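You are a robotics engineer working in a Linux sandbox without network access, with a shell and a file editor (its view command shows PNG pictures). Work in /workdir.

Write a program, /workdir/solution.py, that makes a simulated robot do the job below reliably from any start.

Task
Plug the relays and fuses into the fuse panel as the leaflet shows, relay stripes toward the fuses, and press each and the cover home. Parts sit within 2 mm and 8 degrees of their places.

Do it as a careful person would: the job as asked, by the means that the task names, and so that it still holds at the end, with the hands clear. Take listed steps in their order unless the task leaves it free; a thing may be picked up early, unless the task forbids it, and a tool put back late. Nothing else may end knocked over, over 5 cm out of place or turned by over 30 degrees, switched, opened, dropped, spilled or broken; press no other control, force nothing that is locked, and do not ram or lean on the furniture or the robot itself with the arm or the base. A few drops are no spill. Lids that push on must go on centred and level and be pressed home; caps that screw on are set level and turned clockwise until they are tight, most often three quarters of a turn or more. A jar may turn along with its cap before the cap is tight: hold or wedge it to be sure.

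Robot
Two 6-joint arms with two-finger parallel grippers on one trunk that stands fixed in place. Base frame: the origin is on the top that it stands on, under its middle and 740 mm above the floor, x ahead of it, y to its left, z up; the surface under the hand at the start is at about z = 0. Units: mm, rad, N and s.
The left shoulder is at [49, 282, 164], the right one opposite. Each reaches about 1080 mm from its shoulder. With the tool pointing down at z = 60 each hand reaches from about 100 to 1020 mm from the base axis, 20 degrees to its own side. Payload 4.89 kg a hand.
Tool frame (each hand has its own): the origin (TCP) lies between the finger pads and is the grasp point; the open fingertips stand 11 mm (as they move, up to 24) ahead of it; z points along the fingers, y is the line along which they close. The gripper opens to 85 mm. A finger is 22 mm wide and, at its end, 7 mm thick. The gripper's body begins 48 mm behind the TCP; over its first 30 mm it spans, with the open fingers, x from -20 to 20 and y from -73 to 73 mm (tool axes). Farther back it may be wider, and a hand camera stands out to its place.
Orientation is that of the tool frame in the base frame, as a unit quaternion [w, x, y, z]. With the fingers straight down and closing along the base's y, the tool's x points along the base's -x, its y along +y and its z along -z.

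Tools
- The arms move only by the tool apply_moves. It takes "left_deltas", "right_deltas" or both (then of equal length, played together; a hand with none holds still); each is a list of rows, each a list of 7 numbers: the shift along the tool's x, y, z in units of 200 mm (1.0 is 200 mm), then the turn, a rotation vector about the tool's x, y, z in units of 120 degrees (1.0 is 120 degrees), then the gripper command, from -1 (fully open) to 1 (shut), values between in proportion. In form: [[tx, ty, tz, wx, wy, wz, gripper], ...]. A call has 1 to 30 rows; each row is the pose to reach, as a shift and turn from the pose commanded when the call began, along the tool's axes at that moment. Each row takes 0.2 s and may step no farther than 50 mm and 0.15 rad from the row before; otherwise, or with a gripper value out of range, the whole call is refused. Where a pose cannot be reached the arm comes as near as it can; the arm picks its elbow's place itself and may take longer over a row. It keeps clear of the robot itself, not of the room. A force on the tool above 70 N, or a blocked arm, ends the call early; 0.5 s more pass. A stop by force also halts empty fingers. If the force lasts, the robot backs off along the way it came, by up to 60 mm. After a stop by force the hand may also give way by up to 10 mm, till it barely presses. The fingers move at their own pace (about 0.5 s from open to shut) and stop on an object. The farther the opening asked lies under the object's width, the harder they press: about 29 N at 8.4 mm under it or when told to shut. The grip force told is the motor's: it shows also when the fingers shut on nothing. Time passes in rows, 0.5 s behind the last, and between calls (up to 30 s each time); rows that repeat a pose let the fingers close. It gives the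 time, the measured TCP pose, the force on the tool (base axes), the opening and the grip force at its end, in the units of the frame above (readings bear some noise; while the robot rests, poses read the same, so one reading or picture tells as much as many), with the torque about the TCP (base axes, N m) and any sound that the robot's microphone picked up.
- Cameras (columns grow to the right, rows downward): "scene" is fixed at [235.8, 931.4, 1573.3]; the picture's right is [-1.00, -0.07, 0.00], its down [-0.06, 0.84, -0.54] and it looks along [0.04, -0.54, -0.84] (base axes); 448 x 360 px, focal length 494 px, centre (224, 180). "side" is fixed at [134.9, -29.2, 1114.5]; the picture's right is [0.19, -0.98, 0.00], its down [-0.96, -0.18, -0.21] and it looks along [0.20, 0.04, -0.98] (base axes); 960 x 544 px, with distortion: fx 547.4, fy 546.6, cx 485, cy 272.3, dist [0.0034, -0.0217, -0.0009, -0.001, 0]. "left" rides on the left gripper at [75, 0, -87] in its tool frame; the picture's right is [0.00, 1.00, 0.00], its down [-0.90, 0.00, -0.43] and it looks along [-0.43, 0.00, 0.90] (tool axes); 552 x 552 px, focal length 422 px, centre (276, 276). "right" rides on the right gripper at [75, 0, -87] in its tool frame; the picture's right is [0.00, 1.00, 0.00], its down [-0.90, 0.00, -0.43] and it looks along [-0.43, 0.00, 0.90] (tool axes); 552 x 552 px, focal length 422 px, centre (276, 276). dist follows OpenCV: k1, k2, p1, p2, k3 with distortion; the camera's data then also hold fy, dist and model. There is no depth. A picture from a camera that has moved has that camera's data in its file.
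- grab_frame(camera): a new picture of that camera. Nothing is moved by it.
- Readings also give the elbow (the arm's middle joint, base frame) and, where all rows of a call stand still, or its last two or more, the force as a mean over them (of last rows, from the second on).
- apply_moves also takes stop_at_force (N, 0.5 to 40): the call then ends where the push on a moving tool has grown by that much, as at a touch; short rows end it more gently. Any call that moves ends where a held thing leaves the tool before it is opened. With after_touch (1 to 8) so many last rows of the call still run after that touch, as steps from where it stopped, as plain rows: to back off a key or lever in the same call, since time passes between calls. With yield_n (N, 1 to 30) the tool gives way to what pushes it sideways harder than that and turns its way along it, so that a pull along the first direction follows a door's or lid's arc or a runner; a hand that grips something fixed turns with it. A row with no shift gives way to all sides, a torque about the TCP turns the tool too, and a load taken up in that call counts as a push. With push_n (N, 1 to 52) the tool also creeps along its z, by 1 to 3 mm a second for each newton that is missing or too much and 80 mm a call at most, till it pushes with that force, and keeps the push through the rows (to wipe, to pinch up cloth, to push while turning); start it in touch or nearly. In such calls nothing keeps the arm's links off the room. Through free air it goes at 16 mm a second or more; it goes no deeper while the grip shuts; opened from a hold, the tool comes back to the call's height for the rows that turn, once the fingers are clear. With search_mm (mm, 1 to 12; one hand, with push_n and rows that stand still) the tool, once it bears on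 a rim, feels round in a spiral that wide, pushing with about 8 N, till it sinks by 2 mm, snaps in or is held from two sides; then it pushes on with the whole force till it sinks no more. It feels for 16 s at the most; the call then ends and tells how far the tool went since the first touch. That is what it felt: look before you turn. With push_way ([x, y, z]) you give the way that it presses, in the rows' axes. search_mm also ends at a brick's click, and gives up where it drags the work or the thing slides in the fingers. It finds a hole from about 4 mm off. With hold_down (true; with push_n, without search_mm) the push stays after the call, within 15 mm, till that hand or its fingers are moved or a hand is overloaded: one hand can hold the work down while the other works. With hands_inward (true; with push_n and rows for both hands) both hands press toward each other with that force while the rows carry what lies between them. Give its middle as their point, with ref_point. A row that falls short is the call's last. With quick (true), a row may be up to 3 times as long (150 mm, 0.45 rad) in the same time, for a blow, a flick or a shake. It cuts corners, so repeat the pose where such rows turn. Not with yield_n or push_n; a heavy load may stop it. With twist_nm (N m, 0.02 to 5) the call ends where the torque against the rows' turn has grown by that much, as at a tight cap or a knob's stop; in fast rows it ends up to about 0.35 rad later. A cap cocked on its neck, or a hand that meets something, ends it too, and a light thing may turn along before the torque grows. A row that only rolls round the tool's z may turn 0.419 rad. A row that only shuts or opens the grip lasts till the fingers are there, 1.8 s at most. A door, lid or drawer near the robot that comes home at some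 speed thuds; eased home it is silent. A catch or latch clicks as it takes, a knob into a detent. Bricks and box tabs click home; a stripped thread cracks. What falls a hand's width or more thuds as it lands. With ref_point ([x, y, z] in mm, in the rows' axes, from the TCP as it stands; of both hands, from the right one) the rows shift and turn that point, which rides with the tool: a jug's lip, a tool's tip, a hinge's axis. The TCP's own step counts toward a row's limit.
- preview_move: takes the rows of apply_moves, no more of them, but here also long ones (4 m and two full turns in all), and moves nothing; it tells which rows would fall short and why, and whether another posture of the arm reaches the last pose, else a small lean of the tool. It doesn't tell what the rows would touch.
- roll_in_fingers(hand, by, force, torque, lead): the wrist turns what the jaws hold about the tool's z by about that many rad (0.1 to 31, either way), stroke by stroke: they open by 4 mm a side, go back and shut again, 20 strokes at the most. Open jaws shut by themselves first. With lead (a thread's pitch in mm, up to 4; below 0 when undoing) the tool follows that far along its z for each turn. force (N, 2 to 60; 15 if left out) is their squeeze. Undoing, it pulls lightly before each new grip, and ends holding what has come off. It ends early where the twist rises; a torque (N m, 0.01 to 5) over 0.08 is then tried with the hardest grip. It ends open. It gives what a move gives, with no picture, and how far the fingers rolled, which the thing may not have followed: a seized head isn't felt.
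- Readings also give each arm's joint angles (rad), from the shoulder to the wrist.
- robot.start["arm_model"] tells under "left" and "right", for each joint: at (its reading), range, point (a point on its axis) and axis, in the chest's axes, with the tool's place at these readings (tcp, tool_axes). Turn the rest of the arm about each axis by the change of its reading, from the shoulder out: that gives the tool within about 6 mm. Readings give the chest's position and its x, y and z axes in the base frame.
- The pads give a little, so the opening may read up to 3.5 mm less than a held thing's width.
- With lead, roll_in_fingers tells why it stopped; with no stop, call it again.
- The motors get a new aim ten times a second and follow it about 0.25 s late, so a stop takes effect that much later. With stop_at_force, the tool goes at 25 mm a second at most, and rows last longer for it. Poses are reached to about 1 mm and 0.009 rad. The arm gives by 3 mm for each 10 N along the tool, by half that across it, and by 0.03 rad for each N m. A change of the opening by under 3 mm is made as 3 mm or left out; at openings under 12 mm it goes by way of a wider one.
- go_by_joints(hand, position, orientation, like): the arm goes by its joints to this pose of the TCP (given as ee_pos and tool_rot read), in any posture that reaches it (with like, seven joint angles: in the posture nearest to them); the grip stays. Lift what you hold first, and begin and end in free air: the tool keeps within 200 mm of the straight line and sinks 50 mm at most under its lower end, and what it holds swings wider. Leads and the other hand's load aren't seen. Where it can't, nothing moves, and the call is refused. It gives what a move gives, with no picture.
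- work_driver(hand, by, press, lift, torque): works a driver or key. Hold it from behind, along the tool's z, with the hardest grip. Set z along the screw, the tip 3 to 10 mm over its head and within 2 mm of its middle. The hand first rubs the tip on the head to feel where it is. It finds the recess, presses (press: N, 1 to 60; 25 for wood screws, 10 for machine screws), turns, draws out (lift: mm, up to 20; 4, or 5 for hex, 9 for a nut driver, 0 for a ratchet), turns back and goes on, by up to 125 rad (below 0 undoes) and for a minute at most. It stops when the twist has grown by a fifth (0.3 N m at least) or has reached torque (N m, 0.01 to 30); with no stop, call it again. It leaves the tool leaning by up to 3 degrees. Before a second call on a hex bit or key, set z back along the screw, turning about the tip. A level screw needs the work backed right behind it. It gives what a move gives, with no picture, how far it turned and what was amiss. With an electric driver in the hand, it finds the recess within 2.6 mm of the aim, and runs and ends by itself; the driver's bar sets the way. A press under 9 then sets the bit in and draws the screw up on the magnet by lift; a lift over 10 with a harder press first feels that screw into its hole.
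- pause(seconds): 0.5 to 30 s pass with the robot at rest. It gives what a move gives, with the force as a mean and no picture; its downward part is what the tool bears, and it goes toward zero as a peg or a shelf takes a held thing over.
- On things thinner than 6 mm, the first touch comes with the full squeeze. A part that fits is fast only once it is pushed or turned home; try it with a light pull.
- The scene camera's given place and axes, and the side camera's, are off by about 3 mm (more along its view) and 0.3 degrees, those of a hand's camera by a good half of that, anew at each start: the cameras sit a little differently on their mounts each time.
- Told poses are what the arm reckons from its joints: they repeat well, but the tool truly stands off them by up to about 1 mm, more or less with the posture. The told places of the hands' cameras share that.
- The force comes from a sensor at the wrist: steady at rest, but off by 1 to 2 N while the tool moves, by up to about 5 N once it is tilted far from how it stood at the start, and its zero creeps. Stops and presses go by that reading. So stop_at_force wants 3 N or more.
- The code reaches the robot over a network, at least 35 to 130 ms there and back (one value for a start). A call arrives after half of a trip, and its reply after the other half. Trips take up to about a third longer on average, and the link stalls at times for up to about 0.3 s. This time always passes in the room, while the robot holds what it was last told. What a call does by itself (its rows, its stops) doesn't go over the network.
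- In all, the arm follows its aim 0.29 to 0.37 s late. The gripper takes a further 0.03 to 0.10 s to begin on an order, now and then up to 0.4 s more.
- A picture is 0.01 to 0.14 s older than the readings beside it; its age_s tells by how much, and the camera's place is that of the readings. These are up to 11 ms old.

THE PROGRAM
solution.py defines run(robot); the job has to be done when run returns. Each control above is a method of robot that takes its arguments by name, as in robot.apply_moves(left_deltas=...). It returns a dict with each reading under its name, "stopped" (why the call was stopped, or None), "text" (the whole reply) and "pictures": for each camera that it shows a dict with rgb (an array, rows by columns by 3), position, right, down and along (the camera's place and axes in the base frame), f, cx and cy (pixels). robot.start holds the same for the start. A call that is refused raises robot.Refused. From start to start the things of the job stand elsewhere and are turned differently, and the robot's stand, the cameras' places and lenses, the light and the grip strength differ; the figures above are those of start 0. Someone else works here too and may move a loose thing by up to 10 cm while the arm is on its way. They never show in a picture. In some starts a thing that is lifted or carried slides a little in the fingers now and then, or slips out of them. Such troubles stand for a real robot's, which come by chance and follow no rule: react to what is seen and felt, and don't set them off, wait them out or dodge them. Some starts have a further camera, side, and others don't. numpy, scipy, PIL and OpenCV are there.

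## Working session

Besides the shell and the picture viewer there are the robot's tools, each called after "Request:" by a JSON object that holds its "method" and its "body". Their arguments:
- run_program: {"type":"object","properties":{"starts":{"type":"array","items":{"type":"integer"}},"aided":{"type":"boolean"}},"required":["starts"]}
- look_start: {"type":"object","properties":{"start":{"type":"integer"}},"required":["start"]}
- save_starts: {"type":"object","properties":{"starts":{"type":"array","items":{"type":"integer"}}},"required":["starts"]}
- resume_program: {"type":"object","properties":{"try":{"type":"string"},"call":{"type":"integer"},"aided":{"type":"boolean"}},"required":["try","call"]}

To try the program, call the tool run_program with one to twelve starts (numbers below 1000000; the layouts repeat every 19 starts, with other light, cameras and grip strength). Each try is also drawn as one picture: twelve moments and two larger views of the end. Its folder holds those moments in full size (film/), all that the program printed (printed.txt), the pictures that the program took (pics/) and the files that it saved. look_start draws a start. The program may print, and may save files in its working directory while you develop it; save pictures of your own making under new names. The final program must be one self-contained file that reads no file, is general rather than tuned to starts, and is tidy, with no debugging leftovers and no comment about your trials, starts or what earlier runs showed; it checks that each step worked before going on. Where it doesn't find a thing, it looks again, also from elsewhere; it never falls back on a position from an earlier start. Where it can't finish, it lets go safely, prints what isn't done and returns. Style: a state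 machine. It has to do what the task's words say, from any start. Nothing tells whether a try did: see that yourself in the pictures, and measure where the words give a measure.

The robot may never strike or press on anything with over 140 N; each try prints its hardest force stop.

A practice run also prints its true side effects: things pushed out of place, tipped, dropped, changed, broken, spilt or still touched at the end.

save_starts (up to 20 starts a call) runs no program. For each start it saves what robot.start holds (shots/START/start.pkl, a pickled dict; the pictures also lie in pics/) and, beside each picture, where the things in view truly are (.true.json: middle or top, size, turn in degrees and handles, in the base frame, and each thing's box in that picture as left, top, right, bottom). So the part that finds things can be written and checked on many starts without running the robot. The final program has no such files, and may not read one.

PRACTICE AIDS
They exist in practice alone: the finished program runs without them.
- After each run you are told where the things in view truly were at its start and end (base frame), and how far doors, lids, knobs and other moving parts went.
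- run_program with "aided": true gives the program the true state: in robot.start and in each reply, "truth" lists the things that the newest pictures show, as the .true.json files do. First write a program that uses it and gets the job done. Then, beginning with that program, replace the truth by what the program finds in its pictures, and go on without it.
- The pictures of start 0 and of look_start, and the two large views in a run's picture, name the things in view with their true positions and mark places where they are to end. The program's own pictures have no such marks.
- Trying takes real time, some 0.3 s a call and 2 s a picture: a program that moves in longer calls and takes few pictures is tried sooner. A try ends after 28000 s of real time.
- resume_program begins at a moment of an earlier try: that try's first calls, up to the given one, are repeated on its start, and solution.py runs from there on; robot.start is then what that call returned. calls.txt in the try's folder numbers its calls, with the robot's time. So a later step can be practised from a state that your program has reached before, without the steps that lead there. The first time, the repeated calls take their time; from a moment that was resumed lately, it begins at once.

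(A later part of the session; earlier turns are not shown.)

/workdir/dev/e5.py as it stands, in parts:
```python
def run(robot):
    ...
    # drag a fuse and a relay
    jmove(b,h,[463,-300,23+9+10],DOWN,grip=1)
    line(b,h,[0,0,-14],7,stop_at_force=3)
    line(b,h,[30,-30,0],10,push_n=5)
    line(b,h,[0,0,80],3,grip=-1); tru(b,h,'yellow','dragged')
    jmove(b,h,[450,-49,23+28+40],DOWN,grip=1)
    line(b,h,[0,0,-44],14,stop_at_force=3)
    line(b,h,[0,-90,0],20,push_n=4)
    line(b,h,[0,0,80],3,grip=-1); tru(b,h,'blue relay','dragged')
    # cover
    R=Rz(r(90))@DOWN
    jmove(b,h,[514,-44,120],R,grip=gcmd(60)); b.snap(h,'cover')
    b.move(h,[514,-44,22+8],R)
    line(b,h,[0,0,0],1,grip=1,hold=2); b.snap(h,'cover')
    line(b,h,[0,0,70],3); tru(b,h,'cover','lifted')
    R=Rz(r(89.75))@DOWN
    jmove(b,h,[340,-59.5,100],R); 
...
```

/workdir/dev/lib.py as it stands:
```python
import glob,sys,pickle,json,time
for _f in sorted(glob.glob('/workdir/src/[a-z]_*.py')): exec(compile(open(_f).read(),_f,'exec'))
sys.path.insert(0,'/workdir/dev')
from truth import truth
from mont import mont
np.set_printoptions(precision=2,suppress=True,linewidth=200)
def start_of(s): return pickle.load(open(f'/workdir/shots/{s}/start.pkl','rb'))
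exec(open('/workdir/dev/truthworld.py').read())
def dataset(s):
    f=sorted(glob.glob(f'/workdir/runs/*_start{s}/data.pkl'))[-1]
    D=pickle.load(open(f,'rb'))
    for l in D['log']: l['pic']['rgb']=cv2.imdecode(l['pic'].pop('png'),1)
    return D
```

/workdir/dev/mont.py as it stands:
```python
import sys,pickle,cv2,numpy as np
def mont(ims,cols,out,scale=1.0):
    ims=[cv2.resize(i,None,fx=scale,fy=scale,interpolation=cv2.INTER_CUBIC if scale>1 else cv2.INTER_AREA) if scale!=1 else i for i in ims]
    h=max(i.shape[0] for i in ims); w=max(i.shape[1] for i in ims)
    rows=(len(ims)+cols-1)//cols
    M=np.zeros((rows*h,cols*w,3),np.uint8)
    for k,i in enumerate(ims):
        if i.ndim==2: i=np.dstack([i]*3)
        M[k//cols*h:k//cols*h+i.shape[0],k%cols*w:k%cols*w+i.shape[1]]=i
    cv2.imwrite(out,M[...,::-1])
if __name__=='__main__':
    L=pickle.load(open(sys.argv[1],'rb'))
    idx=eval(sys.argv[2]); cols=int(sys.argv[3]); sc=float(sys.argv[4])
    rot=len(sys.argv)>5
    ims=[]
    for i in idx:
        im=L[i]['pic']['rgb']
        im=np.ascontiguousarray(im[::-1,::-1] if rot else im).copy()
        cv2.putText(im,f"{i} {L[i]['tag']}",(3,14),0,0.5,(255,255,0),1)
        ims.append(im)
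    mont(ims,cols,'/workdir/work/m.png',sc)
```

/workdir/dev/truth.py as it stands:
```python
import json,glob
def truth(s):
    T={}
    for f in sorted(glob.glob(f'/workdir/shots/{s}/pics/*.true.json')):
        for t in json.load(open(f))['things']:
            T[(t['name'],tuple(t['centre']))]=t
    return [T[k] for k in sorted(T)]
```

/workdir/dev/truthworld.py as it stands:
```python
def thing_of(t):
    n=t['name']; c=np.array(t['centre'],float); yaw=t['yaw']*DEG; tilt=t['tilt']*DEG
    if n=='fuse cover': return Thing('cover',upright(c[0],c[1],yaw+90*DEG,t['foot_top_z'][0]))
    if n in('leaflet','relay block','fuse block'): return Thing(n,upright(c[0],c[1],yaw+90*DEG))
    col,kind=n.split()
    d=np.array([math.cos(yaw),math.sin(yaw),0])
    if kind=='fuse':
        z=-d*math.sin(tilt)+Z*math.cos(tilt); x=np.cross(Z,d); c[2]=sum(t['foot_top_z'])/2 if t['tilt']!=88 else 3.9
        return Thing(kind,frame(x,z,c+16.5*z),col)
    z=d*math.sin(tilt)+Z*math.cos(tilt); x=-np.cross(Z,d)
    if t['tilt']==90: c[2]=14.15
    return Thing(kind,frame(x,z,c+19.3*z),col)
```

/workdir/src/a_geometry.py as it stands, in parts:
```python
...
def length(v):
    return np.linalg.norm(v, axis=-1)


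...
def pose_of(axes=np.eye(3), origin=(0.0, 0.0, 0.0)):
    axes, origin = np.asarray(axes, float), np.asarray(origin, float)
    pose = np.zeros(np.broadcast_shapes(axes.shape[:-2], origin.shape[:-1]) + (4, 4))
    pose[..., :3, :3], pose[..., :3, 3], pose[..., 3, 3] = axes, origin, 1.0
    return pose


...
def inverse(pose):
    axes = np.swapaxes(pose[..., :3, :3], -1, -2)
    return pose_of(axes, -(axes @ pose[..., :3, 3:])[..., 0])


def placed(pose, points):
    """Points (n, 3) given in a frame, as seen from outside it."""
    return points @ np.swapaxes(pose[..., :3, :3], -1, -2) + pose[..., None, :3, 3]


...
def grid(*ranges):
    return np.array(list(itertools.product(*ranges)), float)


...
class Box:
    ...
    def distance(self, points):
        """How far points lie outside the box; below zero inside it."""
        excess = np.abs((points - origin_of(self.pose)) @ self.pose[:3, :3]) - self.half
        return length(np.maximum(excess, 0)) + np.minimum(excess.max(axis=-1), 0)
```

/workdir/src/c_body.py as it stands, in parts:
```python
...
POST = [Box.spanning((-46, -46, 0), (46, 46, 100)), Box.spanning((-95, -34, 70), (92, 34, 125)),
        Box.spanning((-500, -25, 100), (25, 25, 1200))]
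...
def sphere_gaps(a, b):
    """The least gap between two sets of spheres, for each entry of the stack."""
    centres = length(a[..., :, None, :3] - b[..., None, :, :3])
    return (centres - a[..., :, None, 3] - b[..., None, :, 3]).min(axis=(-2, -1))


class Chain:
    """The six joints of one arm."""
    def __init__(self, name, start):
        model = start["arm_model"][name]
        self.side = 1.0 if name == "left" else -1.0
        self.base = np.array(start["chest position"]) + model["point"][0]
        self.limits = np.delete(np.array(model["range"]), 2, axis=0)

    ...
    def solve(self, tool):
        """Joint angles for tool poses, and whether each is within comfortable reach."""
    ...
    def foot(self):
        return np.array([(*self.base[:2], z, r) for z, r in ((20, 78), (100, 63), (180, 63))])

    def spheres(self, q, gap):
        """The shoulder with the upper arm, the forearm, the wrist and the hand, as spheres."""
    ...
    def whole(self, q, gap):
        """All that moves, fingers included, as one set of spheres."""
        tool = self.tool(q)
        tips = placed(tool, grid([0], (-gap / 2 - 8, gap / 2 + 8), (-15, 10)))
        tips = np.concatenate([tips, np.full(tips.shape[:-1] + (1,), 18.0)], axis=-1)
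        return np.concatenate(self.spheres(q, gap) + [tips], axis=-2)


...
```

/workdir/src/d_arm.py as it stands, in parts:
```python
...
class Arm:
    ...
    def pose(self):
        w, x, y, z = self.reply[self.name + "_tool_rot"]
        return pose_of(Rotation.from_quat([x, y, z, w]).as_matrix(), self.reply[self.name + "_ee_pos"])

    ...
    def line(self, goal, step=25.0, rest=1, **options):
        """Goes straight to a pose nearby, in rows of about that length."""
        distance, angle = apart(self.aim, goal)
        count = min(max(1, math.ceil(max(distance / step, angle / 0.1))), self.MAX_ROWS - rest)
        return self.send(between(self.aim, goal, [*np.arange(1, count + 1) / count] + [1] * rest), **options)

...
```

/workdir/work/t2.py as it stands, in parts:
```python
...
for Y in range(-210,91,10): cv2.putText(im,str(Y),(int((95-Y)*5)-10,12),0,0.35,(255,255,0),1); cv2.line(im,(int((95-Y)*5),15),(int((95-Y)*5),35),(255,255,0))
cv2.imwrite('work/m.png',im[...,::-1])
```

```bash
cd /workdir; cat > /tmp/t5.py <<'E'
exec(open('/workdir/dev/lib.py').read())
import re,collections
O=pickle.load(open('runs/012_start7/prev.pkl','rb')); st=start_of(7)
print([o['text'][:400] for o in O if 'short' in o['text']][:2])
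rec=[]
for o in O:
    ch=Chain(o['h'],st); oc=Chain('left' if o['h']=='right' else 'right',st)
    m=re.search(r'fall short: rows? (\d+)[^(]*\(([^)]*)',o['text'])
    n=int(m.group(1)) if m else 25
    q=ch.solve(o['path'])[0]; up,fo,wr,ha=ch.spheres(q,85); W=ch.whole(q,85); tips=W[:,-4:]
    ends=np.concatenate([wr,ha,tips],1); allm=np.concatenate([fo,ends],1)
    post=np.min([(b.distance(allm[...,:3])-allm[...,3]).min(-1) for b in POST],0)
    f=np.stack([sphere_gaps(ends,up),sphere_gaps(ends,ch.foot()),sphere_gaps(np.concatenate([ha,tips],1),fo),sphere_gaps(allm,np.vstack([oc.foot(),oc.whole(o['oq'],85)])),post,q[:,2]*100],1)
    for i in range(min(n,24)): rec.append((i==n-1,f[i],m.group(2)[:60] if i==n-1 else '',o['h']))
bad=[r for r in rec if r[0]]; good=np.array([r[1] for r in rec if not r[0]])
print(len(bad),collections.Counter(re.sub(r'\d+','',r[2]) for r in bad))
print('good min',good.min(0),good.max(0)[-1])
bad.sort(key=lambda r:-r[1][:5].min())
for r in bad[:25]: print(r[3],r[1].round(),r[2])
E
python3 /tmp/t5.py
```

```text
['left hand would fall short: row 23, 24 (row 23: the arm would meet the other arm; short by 7.0 mm and 2.199 rad; another posture of the arm reaches the last pose)', 'left hand would fall short: row 19, 20, 21, 22, 23, 24 (row 19: the arm would meet the other arm; short by 19.0 mm and 0.052 rad; no clear posture reaches the last pose from here; it does with the tool turned by [-0.157, -0.105, 0.175] rad about the base axes)']
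199 Counter({"row : the arm would meet the robot's body; short by . mm": 61, 'row : joint  at its end ( is at the shoulder': 38, "row : the arm would meet the robot's body; short by . m": 35, 'row : the arm would meet the other arm; short by . mm a': 34, 'row : the arm would meet the other arm; short by . mm an': 31})
good min [ -0.64   0.9  -10.65  -8.66 -64.4   45.79] 277.9722361061533
right [264. 350. 139. 126. 108. 195.] row 20: joint 6 at its end (1 is at the shoulder
left [278. 387. 144. 104. 104. 184.] row 17: joint 6 at its end (1 is at the shoulder
left [241. 304. 133. 105.  94. 209.] row 20: joint 6 at its end (1 is at the shoulder
right [276. 286.  88. 232. 126. 185.] row 16: joint 6 at its end (1 is at the shoulder
right [291. 419. 117. 182.  83. 124.] row 20: joint 6 at its end (1 is at the shoulder
left [291. 432. 104.  83.  91. 165.] row 18: joint 6 at its end (1 is at the shoulder
left [242. 300.  80. 220.  86. 208.] row 15: joint 6 at its end (1 is at the shoulder
right [183. 204.  86. 321.  80. 234.] row 17: joint 6 at its end (1 is at the shoulder
left [ 83.  89.  77. 485. 222. 233.] row 12: joint 6 at its end (1 is at the shoulder
right [266. 353. 109.  70.  79. 193.] row 14: joint 6 at its end (1 is at the shoulder
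left [291. 555.  98. 170.  67. 123.] row 18: joint 6 at its end (1 is at the shoulder
right [248. 260.  63. 202.  64. 204.] row 16: joint 6 at its end (1 is at the shoulder
right [291. 448. 139. 100.  63. 159.] row 17: joint 6 at its end (1 is at the shoulder
left [291. 482. 107.  69.  60. 152.] row 19: joint 6 at its end (1 is at the shoulder
right [291. 443.  94.  59.  72. 164.] row 14: joint 6 at its end (1 is at the shoulder
left [ 58.  88. 115. 458. 152. 261.] row 23: the arm would meet the robot's body; short by 6.0 mm
right [291. 372.  79.  82.  55. 161.] row 17: joint 6 at its end (1 is at the shoulder
right [ 55.  86.  97. 512. 252. 239.] row 19: the arm would meet the robot's body; short by 7.0 mm
left [291. 535.  88.  90.  51. 130.] row 19: joint 6 at its end (1 is at the shoulder
right [265. 353. 101.  62.  51. 194.] row 19: joint 6 at its end (1 is at the shoulder
left [291. 473. 108.  50.  84. 155.] row 21: joint 6 at its end (1 is at the shoulder
left [186. 210.  87. 246.  48. 233.] row 16: joint 6 at its end (1 is at the shoulder
right [ 46.  53. 151. 291.  58. 276.] row 23: the arm would meet the robot's body; short by 13.0 m
right [ 47.  44.  75. 371. 148. 270.] row 20: the arm would meet the robot's body; short by 15.0 m
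left [ 44.  45.  72. 386.  77. 254.] row 16: the arm would meet the robot's body; short by 14.0 m
```

```bash
cd /workdir; cat >> /tmp/t5.py <<'E'
print()
k=0
for o in O:
    m=re.search(r'fall short: rows? (\d+)[^(]*\(([^)]*)',o['text'])
    if m and 'joint' in m.group(2) and k<5:
        k+=1; ch=Chain(o['h'],st); q=ch.solve(o['path'])[0]; n=int(m.group(1)); print(q[n-2],q[n-1],q[-1],o['text'][o['text'].find('('):][:140])
for why in('body','other'):
  b=[r for r in bad if why in r[2]]
  print(why,np.percentile([r[1][:5].min() for r in b],[10,50,75,90,97,100]))
  for r in b[:9]: print(r[3],r[1].round(),r[2][-20:])
E
python3 /tmp/t5.py | tail -27
```

```text
left [ 44.  45.  72. 386.  77. 254.] row 16: the arm would meet the robot's body; short by 14.0 m

[ 1.03  0.45  1.56  1.99  1.51 -2.04] [ 1.05  0.48  1.55  1.99  1.5  -2.11] [ 1.11  0.54  1.5   2.    1.5  -2.3 ] (row 21: joint 6 at its end (1 is at the shoulder); short by 4.0 mm and 1.117 rad; no clear posture reaches the last pose from here; it does
[ 1.03 -0.07  2.31  2.62  1.81 -2.05] [ 1.05 -0.05  2.33  2.67  1.82 -2.14] [ 1.27  0.08  2.46  3.05  1.89 -2.81] (row 16: joint 6 at its end (1 is at the shoulder); short by 3.0 mm and 0.977 rad; another posture of the arm reaches the last pose)
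[-1.29 -0.27  2.3   1.53  1.96  1.88] [-1.37 -0.26  2.33  1.54  1.98  1.96] [-2.21 -0.07  2.63  1.76  2.18  2.81] (row 12: joint 6 at its end (1 is at the shoulder); short by 8.0 mm and 1.641 rad; no clear posture reaches the last pose from here)
[ 1.21  0.33  1.79  1.67  2.18 -1.68] [ 1.25  0.36  1.78  1.67  2.21 -1.77] [ 1.55  0.59  1.71  1.68  2.41 -2.43] (row 15: joint 6 at its end (1 is at the shoulder); short by 4.0 mm and 1.187 rad; another posture of the arm reaches the last pose)
[ 0.94  0.07  2.07  2.03  1.91 -2.07] [ 0.97  0.09  2.08  2.06  1.93 -2.18] [ 1.19  0.24  2.12  2.22  2.04 -2.97] (row 15: joint 6 at its end (1 is at the shoulder); short by 3.0 mm and 0.977 rad; another posture of the arm reaches the last pose)
body [-36.02   7.36  18.49  26.56  44.3   58.08]
left [ 58.  88. 115. 458. 152. 261.] ody; short by 6.0 mm
right [ 55.  86.  97. 512. 252. 239.] ody; short by 7.0 mm
right [ 46.  53. 151. 291.  58. 276.] ody; short by 13.0 m
right [ 47.  44.  75. 371. 148. 270.] ody; short by 15.0 m
left [ 44.  45.  72. 386.  77. 254.] ody; short by 14.0 m
left [ 41. 149. 116. 404. 130. 233.] ody; short by 5.0 mm
right [ 37.  97. 103. 515. 225. 230.] ody; short by 7.0 mm
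right [ 35.  34.  52. 469.  92. 279.] ody; short by 4.0 mm
left [ 37.  33. 101. 378.  35. 277.] ody; short by 8.0 mm
other [-13.02   2.46  13.58  21.31  25.55  41.02]
right [291. 412.  47.  55.  41. 156.] ; short by 14.0 mm a
right [291. 524. 113.  33.  27. 137.] ; short by 11.0 mm a
left [291. 467. 132.  25.  74. 157.] ; short by 7.0 mm an
right [291. 482.  63.  25.  81. 152.] ; short by 11.0 mm a
right [291. 491. 134.  25.  83. 148.] ; short by 6.0 mm an
right [291. 487. 141.  22.  52. 150.] ; short by 11.0 mm a
left [291. 482. 101.  22.  84. 151.] ; short by 10.0 mm a
right [291. 445. 130.  25.  21. 148.] ; short by 15.0 mm a
right [291. 511.  48.  20.  34. 142.] ; short by 25.0 mm a
```

```bash
cd /workdir; cat > /tmp/t6.py <<'E'
exec(open('/workdir/dev/lib.py').read())
import matplotlib; matplotlib.use('Agg'); import matplotlib.pyplot as plt
S={}
def proj(p,P):
    C=pose_of(np.array([p['right'],p['down'],p['along']]).T,p['position']); q=placed(inverse(C),P)
    return np.stack([p['cx']+p['f']*q[:,0]/q[:,2],p['cy']+p['f']*q[:,1]/q[:,2]],1)
def feat(rgb):
    l=np.log(rgb.astype(np.float32)+8); return np.stack([l[...,0]-l[...,1],l[...,2]-l[...,1],l.mean(-1)],-1)
for s in (0,1,2,3,4,5,6,8,9,10,12,13,18):
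    D=dataset(s); ref={}
    for cam in('left','right'):
        f=np.concatenate([feat(cv2.blur(l['pic']['rgb'],(5,5))[:330:6,::6]).reshape(-1,3) for l in D['log'] if l['cam']==cam and l['tag']=='survey'])
        m=np.median(f,0)
        for r in(0.15,0.08,0.05,0.04,0.03): m=np.median(f[length(f[:,:2]-m[:2])<r],0)
        ref[cam]=m
    lv=[]
    for l in D['log']:
        F=feat(cv2.GaussianBlur(l['pic']['rgb'],(0,0),1))-ref[l['cam']]
        tb=length(F[:340,:,:2])<0.04
        if tb.mean()<0.05: continue
        lev=np.median(F[:340,:,2][tb]); F[...,2]-=lev; lv.append(lev)
        def add(n,P):
            uv=proj(l['pic'],P).astype(int); ok=(uv[:,0]>10)&(uv[:,0]<540)&(uv[:,1]>10)&(uv[:,1]<335)
            if l['tag']=='survey' and P[0,0]<170: return
            S.setdefault(n,[]).extend(F[uv[ok,1],uv[ok,0]])
        for t in l['truth']:
            if 'box' not in t: continue
            th=thing_of(t)
            if th.kind=='fuse' and t['tilt']==88:
                up=np.sign(th.pose[2,1]); add(th.name,placed(th.pose,grid((-7,7),[4*up],(-8,-15)))); 
                if l['tag'].startswith('near '+th.name): add('blade',placed(th.pose,grid((-8,8),[0],[-28])))
            if th.kind=='relay' and t['tilt']==90: up=np.sign(th.pose[2,1]); add(th.name,placed(th.pose,grid((-7,7),[14*up],(-8,-17))))
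            if th.kind=='cover': add('cover',placed(th.pose,grid([0],(-80,-40,40,80),[24])))
            if 'block' in th.kind: add('wood',placed(th.pose,grid([0],(-60,0,60),[21])))
        S.setdefault('table',[]).extend(F[:340:40,::40].reshape(-1,3)[tb[::40,::40].ravel()][::10])
    print(s,ref,np.round([min(lv),max(lv)],2))
fig,ax=plt.subplots(1,3,figsize=(19,7))
col={'wood':'brown','cover':'olive','blade':'violet','table':'tan','white relay':'cyan','blue relay':'navy'}
for n,v in S.items():
    v=np.array(v); c=col.get(n,n.split()[0]); c='gold' if c=='yellow' else c
    ax[0].scatter(v[:,0],v[:,1],s=2,c=c,label=n); ax[1].scatter(v[:,0],v[:,1],s=2,c=c); ax[2].scatter(v[:,1]-v[:,0],v[:,2],s=2,c=c)
ax[0].legend(markerscale=5); ax[1].set_xlim(-.25,.3); ax[1].set_ylim(-.35,.4); ax[2].set_xlim(-.5,.6)
for a in ax: a.grid()
plt.tight_layout(); plt.savefig('work/m.png',dpi=90)
E
python3 /tmp/t6.py
```

```text
Traceback (most recent call last):
  File "/tmp/t6.py", line 2, in <module>
    import matplotlib; matplotlib.use('Agg'); import matplotlib.pyplot as plt
    ^^^^^^^^^^^^^^^^^
ModuleNotFoundError: No module named 'matplotlib'
```

View /workdir/work/m.png

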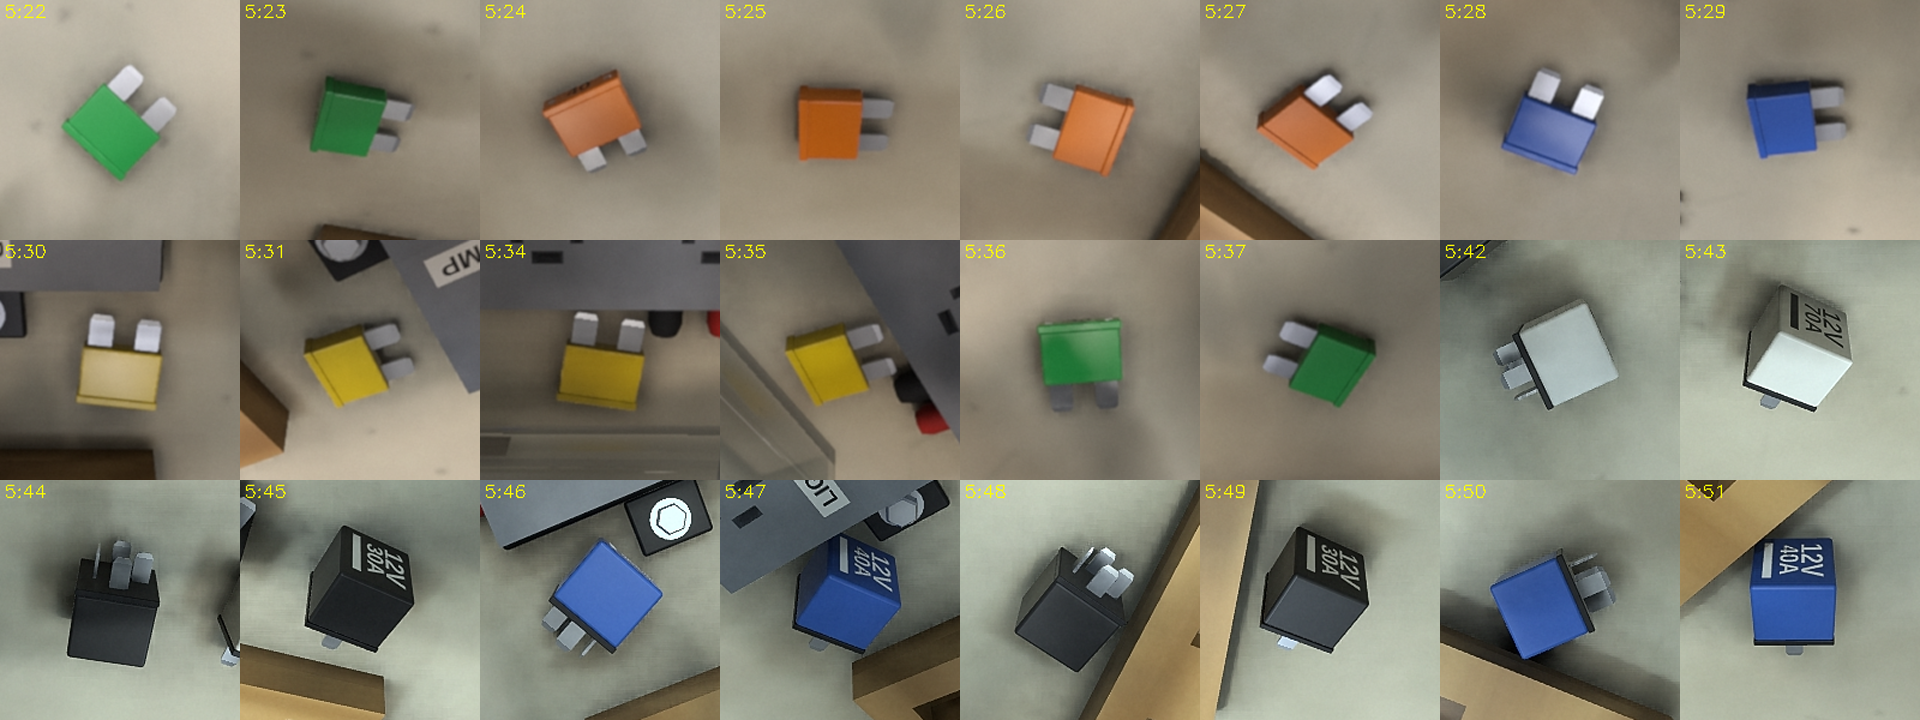

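```bash
cd /workdir; cat >> dev/lib.py <<'E'
def scatter(sets,xr,yr,size=560):
    im=np.full((size,size,3),255,np.uint8)
    f=lambda x,y:(int((x-xr[0])/(xr[1]-xr[0])*size),int((yr[1]-y)/(yr[1]-yr[0])*size))
    st=0.1 if xr[1]-xr[0]<1.3 else 0.5
    for v in np.arange(-5,5,st):
        cv2.line(im,f(v,yr[0]),f(v,yr[1]),(225,)*3); cv2.line(im,f(xr[0],v),f(xr[1],v),(225,)*3)
        cv2.putText(im,'%.1f'%v,(f(v,0)[0],size-4),0,0.4,(0,0,0)); cv2.putText(im,'%.1f'%v,(2,f(0,v)[1]),0,0.4,(0,0,0))
    for c,P in sets:
        for x,y in P: cv2.circle(im,f(x,y),1,c,-1)
    return im
E
python3 - <<'E'
s=open('/tmp/t6.py').read()
s=s.replace("import matplotlib; matplotlib.use('Agg'); import matplotlib.pyplot as plt\n","")
s=s[:s.index('fig,ax')]+'''
pickle.dump(S,open('work/colours.pkl','wb'))
col={'wood':(140,80,30),'cover':(128,128,0),'blade':(238,130,238),'table':(210,180,140),'white':(0,220,220),'blue':(0,0,255),'black':(0,0,0),'red':(255,0,0),'orange':(255,140,0),'yellow':(230,220,0),'green':(0,170,0)}
A=[(col[n.split()[0]],np.array(v)[::2]) for n,v in S.items()]
mont([scatter([(c,v[:,:2]) for c,v in A],(-1.6,1.6),(-1.8,1.4)),scatter([(c,v[:,:2]) for c,v in A],(-.3,.4),(-.35,.35)),scatter([(c,np.c_[v[:,1]-v[:,0],v[:,2]]) for c,v in A],(-.5,.6),(-1.6,0.6))],3,'work/m.png')
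'''
open('/tmp/t6.py','w').write(s)
E
python3 /tmp/t6.py
```

```text
0 {'left': array([ 0.05, -0.07,  4.96], dtype=float32), 'right': array([ 0.05, -0.07,  4.95], dtype=float32)} [-0.44  0.13]
1 {'left': array([ 0.13, -0.17,  5.01], dtype=float32), 'right': array([ 0.09, -0.14,  4.96], dtype=float32)} [-0.47  0.12]
2 {'left': array([ 0.1 , -0.18,  4.84], dtype=float32), 'right': array([ 0.1 , -0.19,  4.88], dtype=float32)} [-0.28  0.16]
3 {'left': array([ 0.02, -0.1 ,  4.91], dtype=float32), 'right': array([ 0.04, -0.09,  4.81], dtype=float32)} [-0.3   0.16]
4 {'left': array([ 0.03, -0.09,  4.92], dtype=float32), 'right': array([ 0.03, -0.08,  4.93], dtype=float32)} [-0.4   0.13]
5 {'left': array([-0.04, -0.09,  5.17], dtype=float32), 'right': array([ 0.05, -0.1 ,  5.17], dtype=float32)} [-0.55  0.16]
6 {'left': array([ 0.02, -0.13,  4.91], dtype=float32), 'right': array([ 0.06, -0.11,  4.96], dtype=float32)} [-0.51  0.22]
8 {'left': array([ 0.09, -0.15,  4.96], dtype=float32), 'right': array([ 0.06, -0.14,  5.07], dtype=float32)} [-0.54  0.14]
9 {'left': array([ 0.03, -0.12,  5.16], dtype=float32), 'right': array([ 0.04, -0.1 ,  5.17], dtype=float32)} [-0.28  0.11]
10 {'left': array([ 0.03, -0.1 ,  5.12], dtype=float32), 'right': array([-0.05, -0.05,  4.96], dtype=float32)} [-0.35  0.07]
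12 {'left': array([ 0.08, -0.19,  4.75], dtype=float32), 'right': array([ 0.08, -0.16,  4.94], dtype=float32)} [-0.34  0.24]
13 {'left': array([-0.01, -0.08,  4.92], dtype=float32), 'right': array([ 0.03, -0.09,  5.  ], dtype=float32)} [-0.45  0.08]
18 {'left': array([ 0.07, -0.12,  4.98], dtype=float32), 'right': array([ 0.05, -0.1 ,  5.  ], dtype=float32)} [-0.34  0.05]
```

View /workdir/work/m.png

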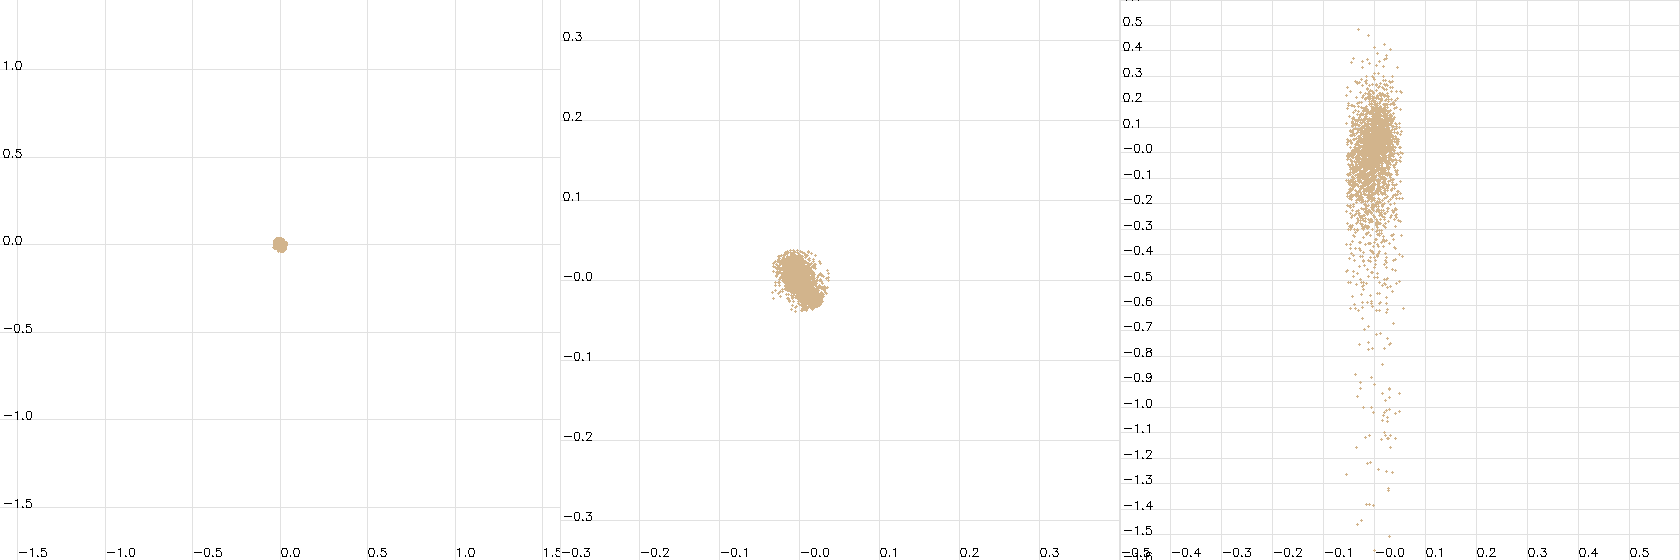

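```bash
cd /workdir; sed -i "/if 'box' not in t: continue/d; s/    print(s,ref,np.round(\[min(lv),max(lv)\],2))//; s/tb\[::40,::40\].ravel()/(length(F[:340:40,::40,:2])<0.09).ravel()/" /tmp/t6.py; python3 /tmp/t6.py
```

```text
(no output)
```

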